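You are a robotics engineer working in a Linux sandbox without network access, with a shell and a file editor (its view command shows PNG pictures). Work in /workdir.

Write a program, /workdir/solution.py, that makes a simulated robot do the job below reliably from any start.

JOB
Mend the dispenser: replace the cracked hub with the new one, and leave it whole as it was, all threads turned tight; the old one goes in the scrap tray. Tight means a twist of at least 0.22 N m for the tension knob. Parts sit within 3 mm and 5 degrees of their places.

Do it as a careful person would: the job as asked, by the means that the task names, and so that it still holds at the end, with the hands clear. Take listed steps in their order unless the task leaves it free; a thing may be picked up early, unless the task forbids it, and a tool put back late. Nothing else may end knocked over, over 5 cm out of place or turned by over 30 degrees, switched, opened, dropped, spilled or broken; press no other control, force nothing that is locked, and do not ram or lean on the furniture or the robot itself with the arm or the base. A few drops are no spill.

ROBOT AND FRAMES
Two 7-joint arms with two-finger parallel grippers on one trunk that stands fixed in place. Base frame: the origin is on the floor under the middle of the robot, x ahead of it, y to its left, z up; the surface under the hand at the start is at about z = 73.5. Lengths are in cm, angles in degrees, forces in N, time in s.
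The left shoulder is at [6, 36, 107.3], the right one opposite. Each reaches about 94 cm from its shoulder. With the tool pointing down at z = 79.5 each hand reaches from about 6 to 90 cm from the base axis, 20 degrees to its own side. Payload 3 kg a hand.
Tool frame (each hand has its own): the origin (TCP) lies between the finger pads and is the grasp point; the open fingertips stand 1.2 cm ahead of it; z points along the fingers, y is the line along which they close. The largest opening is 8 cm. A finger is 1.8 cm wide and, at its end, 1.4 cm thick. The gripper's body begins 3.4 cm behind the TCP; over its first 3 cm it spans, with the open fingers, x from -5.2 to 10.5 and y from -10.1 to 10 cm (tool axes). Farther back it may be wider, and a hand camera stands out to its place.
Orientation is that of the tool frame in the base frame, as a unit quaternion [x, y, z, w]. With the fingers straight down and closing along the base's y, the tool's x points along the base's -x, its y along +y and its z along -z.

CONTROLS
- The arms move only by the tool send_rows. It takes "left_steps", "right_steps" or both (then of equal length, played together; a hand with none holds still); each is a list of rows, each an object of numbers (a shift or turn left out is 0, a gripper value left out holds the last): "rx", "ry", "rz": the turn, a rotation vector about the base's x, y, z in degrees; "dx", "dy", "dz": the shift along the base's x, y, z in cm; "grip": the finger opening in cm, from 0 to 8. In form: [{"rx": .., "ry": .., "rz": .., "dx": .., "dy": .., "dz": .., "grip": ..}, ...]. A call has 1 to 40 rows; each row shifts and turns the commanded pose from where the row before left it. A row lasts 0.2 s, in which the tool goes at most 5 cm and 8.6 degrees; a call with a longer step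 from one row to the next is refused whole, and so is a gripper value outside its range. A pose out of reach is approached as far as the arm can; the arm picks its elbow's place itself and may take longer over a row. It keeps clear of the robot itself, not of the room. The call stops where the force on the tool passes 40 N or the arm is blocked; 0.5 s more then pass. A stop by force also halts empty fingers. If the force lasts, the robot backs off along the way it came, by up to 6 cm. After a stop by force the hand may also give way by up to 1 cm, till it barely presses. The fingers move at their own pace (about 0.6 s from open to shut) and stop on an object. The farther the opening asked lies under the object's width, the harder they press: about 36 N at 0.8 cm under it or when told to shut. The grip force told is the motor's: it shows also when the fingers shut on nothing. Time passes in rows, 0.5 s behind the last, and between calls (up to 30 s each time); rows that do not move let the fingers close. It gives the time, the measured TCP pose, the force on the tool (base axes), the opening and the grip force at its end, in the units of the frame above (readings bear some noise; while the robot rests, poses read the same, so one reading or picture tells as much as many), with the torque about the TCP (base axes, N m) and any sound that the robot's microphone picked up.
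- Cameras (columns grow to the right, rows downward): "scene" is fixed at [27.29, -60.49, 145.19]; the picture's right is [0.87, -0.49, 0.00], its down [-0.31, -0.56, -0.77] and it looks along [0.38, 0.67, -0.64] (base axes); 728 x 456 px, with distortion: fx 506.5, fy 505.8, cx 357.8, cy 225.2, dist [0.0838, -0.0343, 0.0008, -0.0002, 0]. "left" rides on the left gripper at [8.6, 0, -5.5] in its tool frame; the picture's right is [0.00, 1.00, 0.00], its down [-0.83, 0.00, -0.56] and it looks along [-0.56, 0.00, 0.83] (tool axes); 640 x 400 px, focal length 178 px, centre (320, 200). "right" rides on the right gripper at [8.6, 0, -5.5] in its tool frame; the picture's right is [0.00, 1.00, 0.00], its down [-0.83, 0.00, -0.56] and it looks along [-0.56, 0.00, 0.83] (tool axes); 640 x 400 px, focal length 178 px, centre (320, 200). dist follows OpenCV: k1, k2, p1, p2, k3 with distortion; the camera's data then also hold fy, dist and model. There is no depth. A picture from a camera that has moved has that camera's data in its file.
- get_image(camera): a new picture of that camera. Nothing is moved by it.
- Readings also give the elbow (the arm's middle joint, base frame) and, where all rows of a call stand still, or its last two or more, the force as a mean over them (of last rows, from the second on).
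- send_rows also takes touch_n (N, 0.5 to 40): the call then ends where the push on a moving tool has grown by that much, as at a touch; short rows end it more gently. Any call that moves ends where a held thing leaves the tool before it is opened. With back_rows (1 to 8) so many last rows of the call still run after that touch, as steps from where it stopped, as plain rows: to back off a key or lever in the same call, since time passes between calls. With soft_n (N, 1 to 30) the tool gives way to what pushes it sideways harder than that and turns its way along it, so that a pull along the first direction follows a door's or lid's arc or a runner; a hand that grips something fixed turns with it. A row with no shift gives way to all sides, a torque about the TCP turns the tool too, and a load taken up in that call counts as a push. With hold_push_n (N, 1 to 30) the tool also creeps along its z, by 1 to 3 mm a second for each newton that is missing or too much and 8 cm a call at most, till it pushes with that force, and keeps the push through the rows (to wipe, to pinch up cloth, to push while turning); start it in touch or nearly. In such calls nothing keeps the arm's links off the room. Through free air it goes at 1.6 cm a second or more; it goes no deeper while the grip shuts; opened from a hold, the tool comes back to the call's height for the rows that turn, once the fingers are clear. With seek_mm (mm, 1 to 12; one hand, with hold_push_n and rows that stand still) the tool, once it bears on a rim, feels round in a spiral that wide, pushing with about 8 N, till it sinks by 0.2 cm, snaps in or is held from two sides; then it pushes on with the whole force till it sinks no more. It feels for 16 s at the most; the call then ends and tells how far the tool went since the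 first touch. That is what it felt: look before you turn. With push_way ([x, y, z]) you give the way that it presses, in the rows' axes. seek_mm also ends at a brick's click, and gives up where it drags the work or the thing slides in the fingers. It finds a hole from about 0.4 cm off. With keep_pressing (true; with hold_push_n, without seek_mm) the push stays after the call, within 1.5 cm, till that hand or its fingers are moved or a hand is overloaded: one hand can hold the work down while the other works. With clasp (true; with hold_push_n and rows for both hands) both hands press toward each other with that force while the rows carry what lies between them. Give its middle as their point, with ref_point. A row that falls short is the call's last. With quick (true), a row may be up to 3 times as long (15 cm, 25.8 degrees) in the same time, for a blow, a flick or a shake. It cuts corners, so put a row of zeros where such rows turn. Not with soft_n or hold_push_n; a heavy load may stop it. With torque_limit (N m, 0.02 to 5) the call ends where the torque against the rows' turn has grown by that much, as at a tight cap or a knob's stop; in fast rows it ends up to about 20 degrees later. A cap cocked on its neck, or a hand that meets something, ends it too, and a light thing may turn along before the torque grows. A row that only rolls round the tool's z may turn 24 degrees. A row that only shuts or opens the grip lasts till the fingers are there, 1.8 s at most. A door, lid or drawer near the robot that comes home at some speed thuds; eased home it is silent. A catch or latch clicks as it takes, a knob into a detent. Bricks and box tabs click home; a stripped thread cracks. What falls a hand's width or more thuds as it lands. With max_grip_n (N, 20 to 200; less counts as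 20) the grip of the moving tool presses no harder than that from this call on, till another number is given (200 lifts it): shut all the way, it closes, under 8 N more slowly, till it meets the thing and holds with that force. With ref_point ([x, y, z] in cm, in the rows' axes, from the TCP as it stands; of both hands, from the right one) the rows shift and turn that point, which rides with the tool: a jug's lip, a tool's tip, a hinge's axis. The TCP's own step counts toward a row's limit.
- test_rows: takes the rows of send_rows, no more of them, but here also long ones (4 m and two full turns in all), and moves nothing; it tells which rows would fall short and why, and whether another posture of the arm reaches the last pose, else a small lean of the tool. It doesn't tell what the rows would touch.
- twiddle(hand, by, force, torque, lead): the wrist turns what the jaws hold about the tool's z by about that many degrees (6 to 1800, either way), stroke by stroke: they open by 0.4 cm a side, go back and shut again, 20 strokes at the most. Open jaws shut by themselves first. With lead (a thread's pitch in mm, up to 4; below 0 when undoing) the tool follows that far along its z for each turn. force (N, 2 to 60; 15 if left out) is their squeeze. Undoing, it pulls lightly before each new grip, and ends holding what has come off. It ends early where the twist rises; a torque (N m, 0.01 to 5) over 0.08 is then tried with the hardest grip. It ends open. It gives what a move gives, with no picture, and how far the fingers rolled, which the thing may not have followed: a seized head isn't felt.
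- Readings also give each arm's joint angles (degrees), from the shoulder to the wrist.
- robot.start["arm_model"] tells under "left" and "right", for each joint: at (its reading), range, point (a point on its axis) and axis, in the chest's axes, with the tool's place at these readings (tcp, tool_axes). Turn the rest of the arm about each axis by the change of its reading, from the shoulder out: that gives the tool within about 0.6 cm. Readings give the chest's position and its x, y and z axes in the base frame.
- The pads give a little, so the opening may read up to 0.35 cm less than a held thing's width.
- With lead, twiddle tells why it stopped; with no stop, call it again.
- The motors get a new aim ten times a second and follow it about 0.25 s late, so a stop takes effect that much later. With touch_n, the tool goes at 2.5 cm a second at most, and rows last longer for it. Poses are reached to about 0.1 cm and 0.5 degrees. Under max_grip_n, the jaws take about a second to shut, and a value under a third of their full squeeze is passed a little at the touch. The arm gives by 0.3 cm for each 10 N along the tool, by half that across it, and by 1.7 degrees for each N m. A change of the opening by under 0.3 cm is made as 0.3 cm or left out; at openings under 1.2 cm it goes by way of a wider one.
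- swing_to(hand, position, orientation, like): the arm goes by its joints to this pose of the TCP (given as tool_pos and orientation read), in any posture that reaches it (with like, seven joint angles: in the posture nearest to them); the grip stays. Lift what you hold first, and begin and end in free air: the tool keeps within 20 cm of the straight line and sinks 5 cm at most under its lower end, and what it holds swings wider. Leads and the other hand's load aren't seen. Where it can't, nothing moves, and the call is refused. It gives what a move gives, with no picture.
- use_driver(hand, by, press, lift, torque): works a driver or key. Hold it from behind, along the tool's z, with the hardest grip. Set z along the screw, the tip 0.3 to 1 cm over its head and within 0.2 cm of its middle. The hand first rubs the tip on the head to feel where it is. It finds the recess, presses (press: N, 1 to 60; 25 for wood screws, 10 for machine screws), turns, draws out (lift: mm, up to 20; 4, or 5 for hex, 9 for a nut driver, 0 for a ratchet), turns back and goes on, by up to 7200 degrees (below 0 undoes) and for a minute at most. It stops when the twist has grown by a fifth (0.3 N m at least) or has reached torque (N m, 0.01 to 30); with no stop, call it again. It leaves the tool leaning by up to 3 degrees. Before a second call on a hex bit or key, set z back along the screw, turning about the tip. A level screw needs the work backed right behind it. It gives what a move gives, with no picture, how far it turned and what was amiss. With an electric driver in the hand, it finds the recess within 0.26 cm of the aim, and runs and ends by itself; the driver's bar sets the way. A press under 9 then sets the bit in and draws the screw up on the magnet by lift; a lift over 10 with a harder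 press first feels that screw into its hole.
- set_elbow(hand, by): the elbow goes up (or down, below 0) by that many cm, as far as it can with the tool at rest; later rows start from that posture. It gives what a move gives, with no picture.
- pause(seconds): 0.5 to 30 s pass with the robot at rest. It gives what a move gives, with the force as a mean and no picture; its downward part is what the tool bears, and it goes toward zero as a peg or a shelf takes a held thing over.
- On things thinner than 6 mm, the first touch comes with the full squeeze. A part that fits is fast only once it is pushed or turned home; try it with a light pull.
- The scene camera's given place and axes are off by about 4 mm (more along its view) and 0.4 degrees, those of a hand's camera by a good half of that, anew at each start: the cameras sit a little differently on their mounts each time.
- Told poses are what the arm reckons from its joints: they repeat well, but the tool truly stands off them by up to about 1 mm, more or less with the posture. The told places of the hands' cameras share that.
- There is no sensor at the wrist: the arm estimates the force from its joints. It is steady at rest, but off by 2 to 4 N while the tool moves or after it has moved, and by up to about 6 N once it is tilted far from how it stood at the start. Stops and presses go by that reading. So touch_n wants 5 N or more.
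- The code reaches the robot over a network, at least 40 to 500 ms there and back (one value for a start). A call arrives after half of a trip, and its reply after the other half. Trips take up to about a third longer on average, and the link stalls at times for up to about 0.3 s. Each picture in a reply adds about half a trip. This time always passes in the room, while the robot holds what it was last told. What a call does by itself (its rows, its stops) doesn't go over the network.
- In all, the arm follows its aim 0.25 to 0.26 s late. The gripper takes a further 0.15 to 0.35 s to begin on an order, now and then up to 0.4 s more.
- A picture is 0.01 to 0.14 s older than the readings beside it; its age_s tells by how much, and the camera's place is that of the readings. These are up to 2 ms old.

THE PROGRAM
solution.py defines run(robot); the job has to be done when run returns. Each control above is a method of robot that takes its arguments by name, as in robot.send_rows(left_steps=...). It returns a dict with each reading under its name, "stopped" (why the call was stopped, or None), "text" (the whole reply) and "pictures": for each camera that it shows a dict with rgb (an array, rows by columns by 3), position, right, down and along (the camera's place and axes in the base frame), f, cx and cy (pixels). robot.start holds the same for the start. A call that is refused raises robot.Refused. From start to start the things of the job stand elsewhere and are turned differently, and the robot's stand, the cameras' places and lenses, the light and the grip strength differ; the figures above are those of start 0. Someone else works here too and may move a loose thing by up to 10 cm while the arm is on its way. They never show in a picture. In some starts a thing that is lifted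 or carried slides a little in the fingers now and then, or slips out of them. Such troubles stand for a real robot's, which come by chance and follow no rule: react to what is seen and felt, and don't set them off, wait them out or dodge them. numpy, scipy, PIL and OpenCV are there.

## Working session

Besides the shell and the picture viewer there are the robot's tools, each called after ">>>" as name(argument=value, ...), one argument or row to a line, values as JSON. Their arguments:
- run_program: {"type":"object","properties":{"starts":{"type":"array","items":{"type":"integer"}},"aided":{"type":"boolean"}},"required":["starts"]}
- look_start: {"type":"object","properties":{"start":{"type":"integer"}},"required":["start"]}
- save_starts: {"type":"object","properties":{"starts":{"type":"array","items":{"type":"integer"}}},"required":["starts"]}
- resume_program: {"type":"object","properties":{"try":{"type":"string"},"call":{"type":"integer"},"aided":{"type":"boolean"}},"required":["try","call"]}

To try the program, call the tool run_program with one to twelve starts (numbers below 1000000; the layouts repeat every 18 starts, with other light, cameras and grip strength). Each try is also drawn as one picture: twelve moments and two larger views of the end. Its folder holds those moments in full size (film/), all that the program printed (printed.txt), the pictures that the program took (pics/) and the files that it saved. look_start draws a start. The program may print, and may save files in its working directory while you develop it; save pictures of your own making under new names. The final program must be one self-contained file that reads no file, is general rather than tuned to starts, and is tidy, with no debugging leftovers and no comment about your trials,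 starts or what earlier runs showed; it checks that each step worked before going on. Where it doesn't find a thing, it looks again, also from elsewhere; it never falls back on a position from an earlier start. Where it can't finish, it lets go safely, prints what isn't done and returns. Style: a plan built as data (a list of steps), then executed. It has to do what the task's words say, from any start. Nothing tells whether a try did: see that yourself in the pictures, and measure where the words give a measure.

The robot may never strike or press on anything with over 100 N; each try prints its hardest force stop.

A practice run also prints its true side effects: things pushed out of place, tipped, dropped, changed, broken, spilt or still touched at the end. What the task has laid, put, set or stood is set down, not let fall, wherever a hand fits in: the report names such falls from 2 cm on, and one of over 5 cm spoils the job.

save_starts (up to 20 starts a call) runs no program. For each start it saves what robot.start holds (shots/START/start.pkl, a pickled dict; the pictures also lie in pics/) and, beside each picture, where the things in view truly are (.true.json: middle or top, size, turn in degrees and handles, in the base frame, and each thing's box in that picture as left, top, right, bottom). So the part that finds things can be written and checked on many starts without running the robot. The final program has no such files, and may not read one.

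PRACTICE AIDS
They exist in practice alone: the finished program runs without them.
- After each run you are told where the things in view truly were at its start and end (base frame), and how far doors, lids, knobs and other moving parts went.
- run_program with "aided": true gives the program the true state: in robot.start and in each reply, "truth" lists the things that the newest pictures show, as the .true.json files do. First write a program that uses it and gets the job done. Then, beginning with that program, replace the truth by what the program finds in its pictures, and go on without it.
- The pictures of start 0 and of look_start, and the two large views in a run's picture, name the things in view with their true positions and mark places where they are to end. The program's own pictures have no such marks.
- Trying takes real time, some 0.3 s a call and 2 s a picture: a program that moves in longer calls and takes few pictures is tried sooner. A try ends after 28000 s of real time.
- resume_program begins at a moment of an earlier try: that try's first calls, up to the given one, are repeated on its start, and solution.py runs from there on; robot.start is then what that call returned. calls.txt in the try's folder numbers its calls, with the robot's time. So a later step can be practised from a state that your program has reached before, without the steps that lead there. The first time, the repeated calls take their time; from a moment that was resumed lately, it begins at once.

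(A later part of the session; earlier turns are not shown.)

View /workdir/v/z.png

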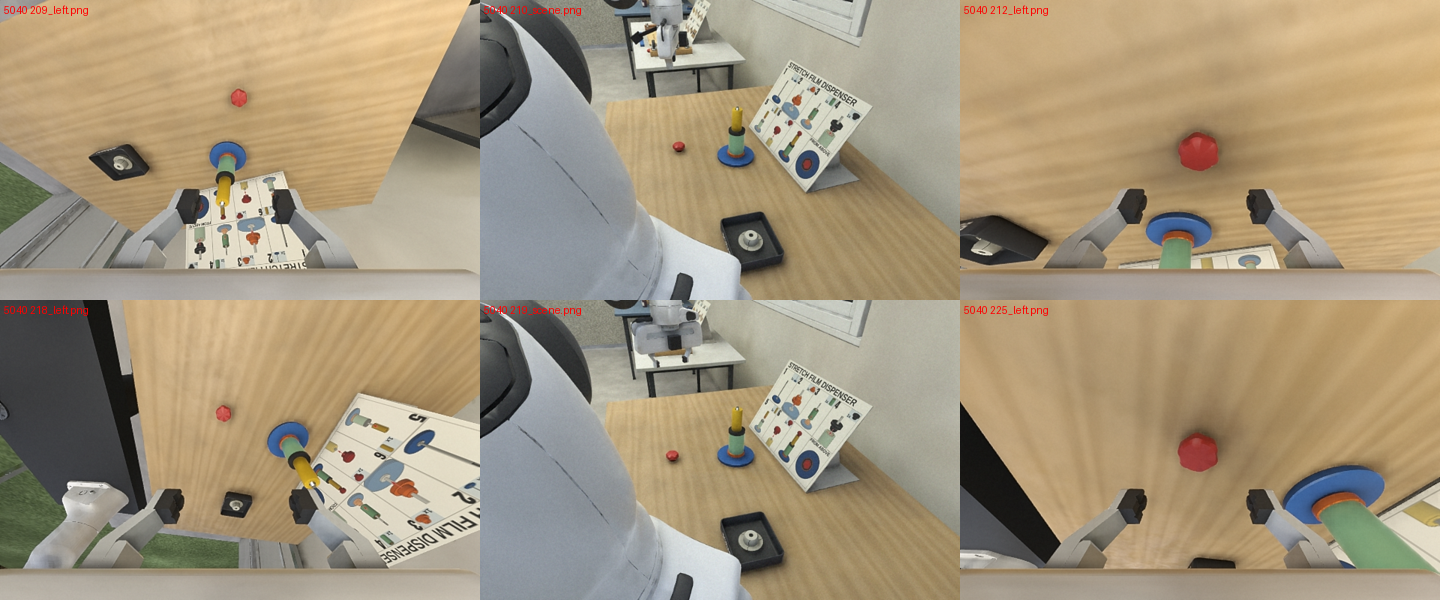

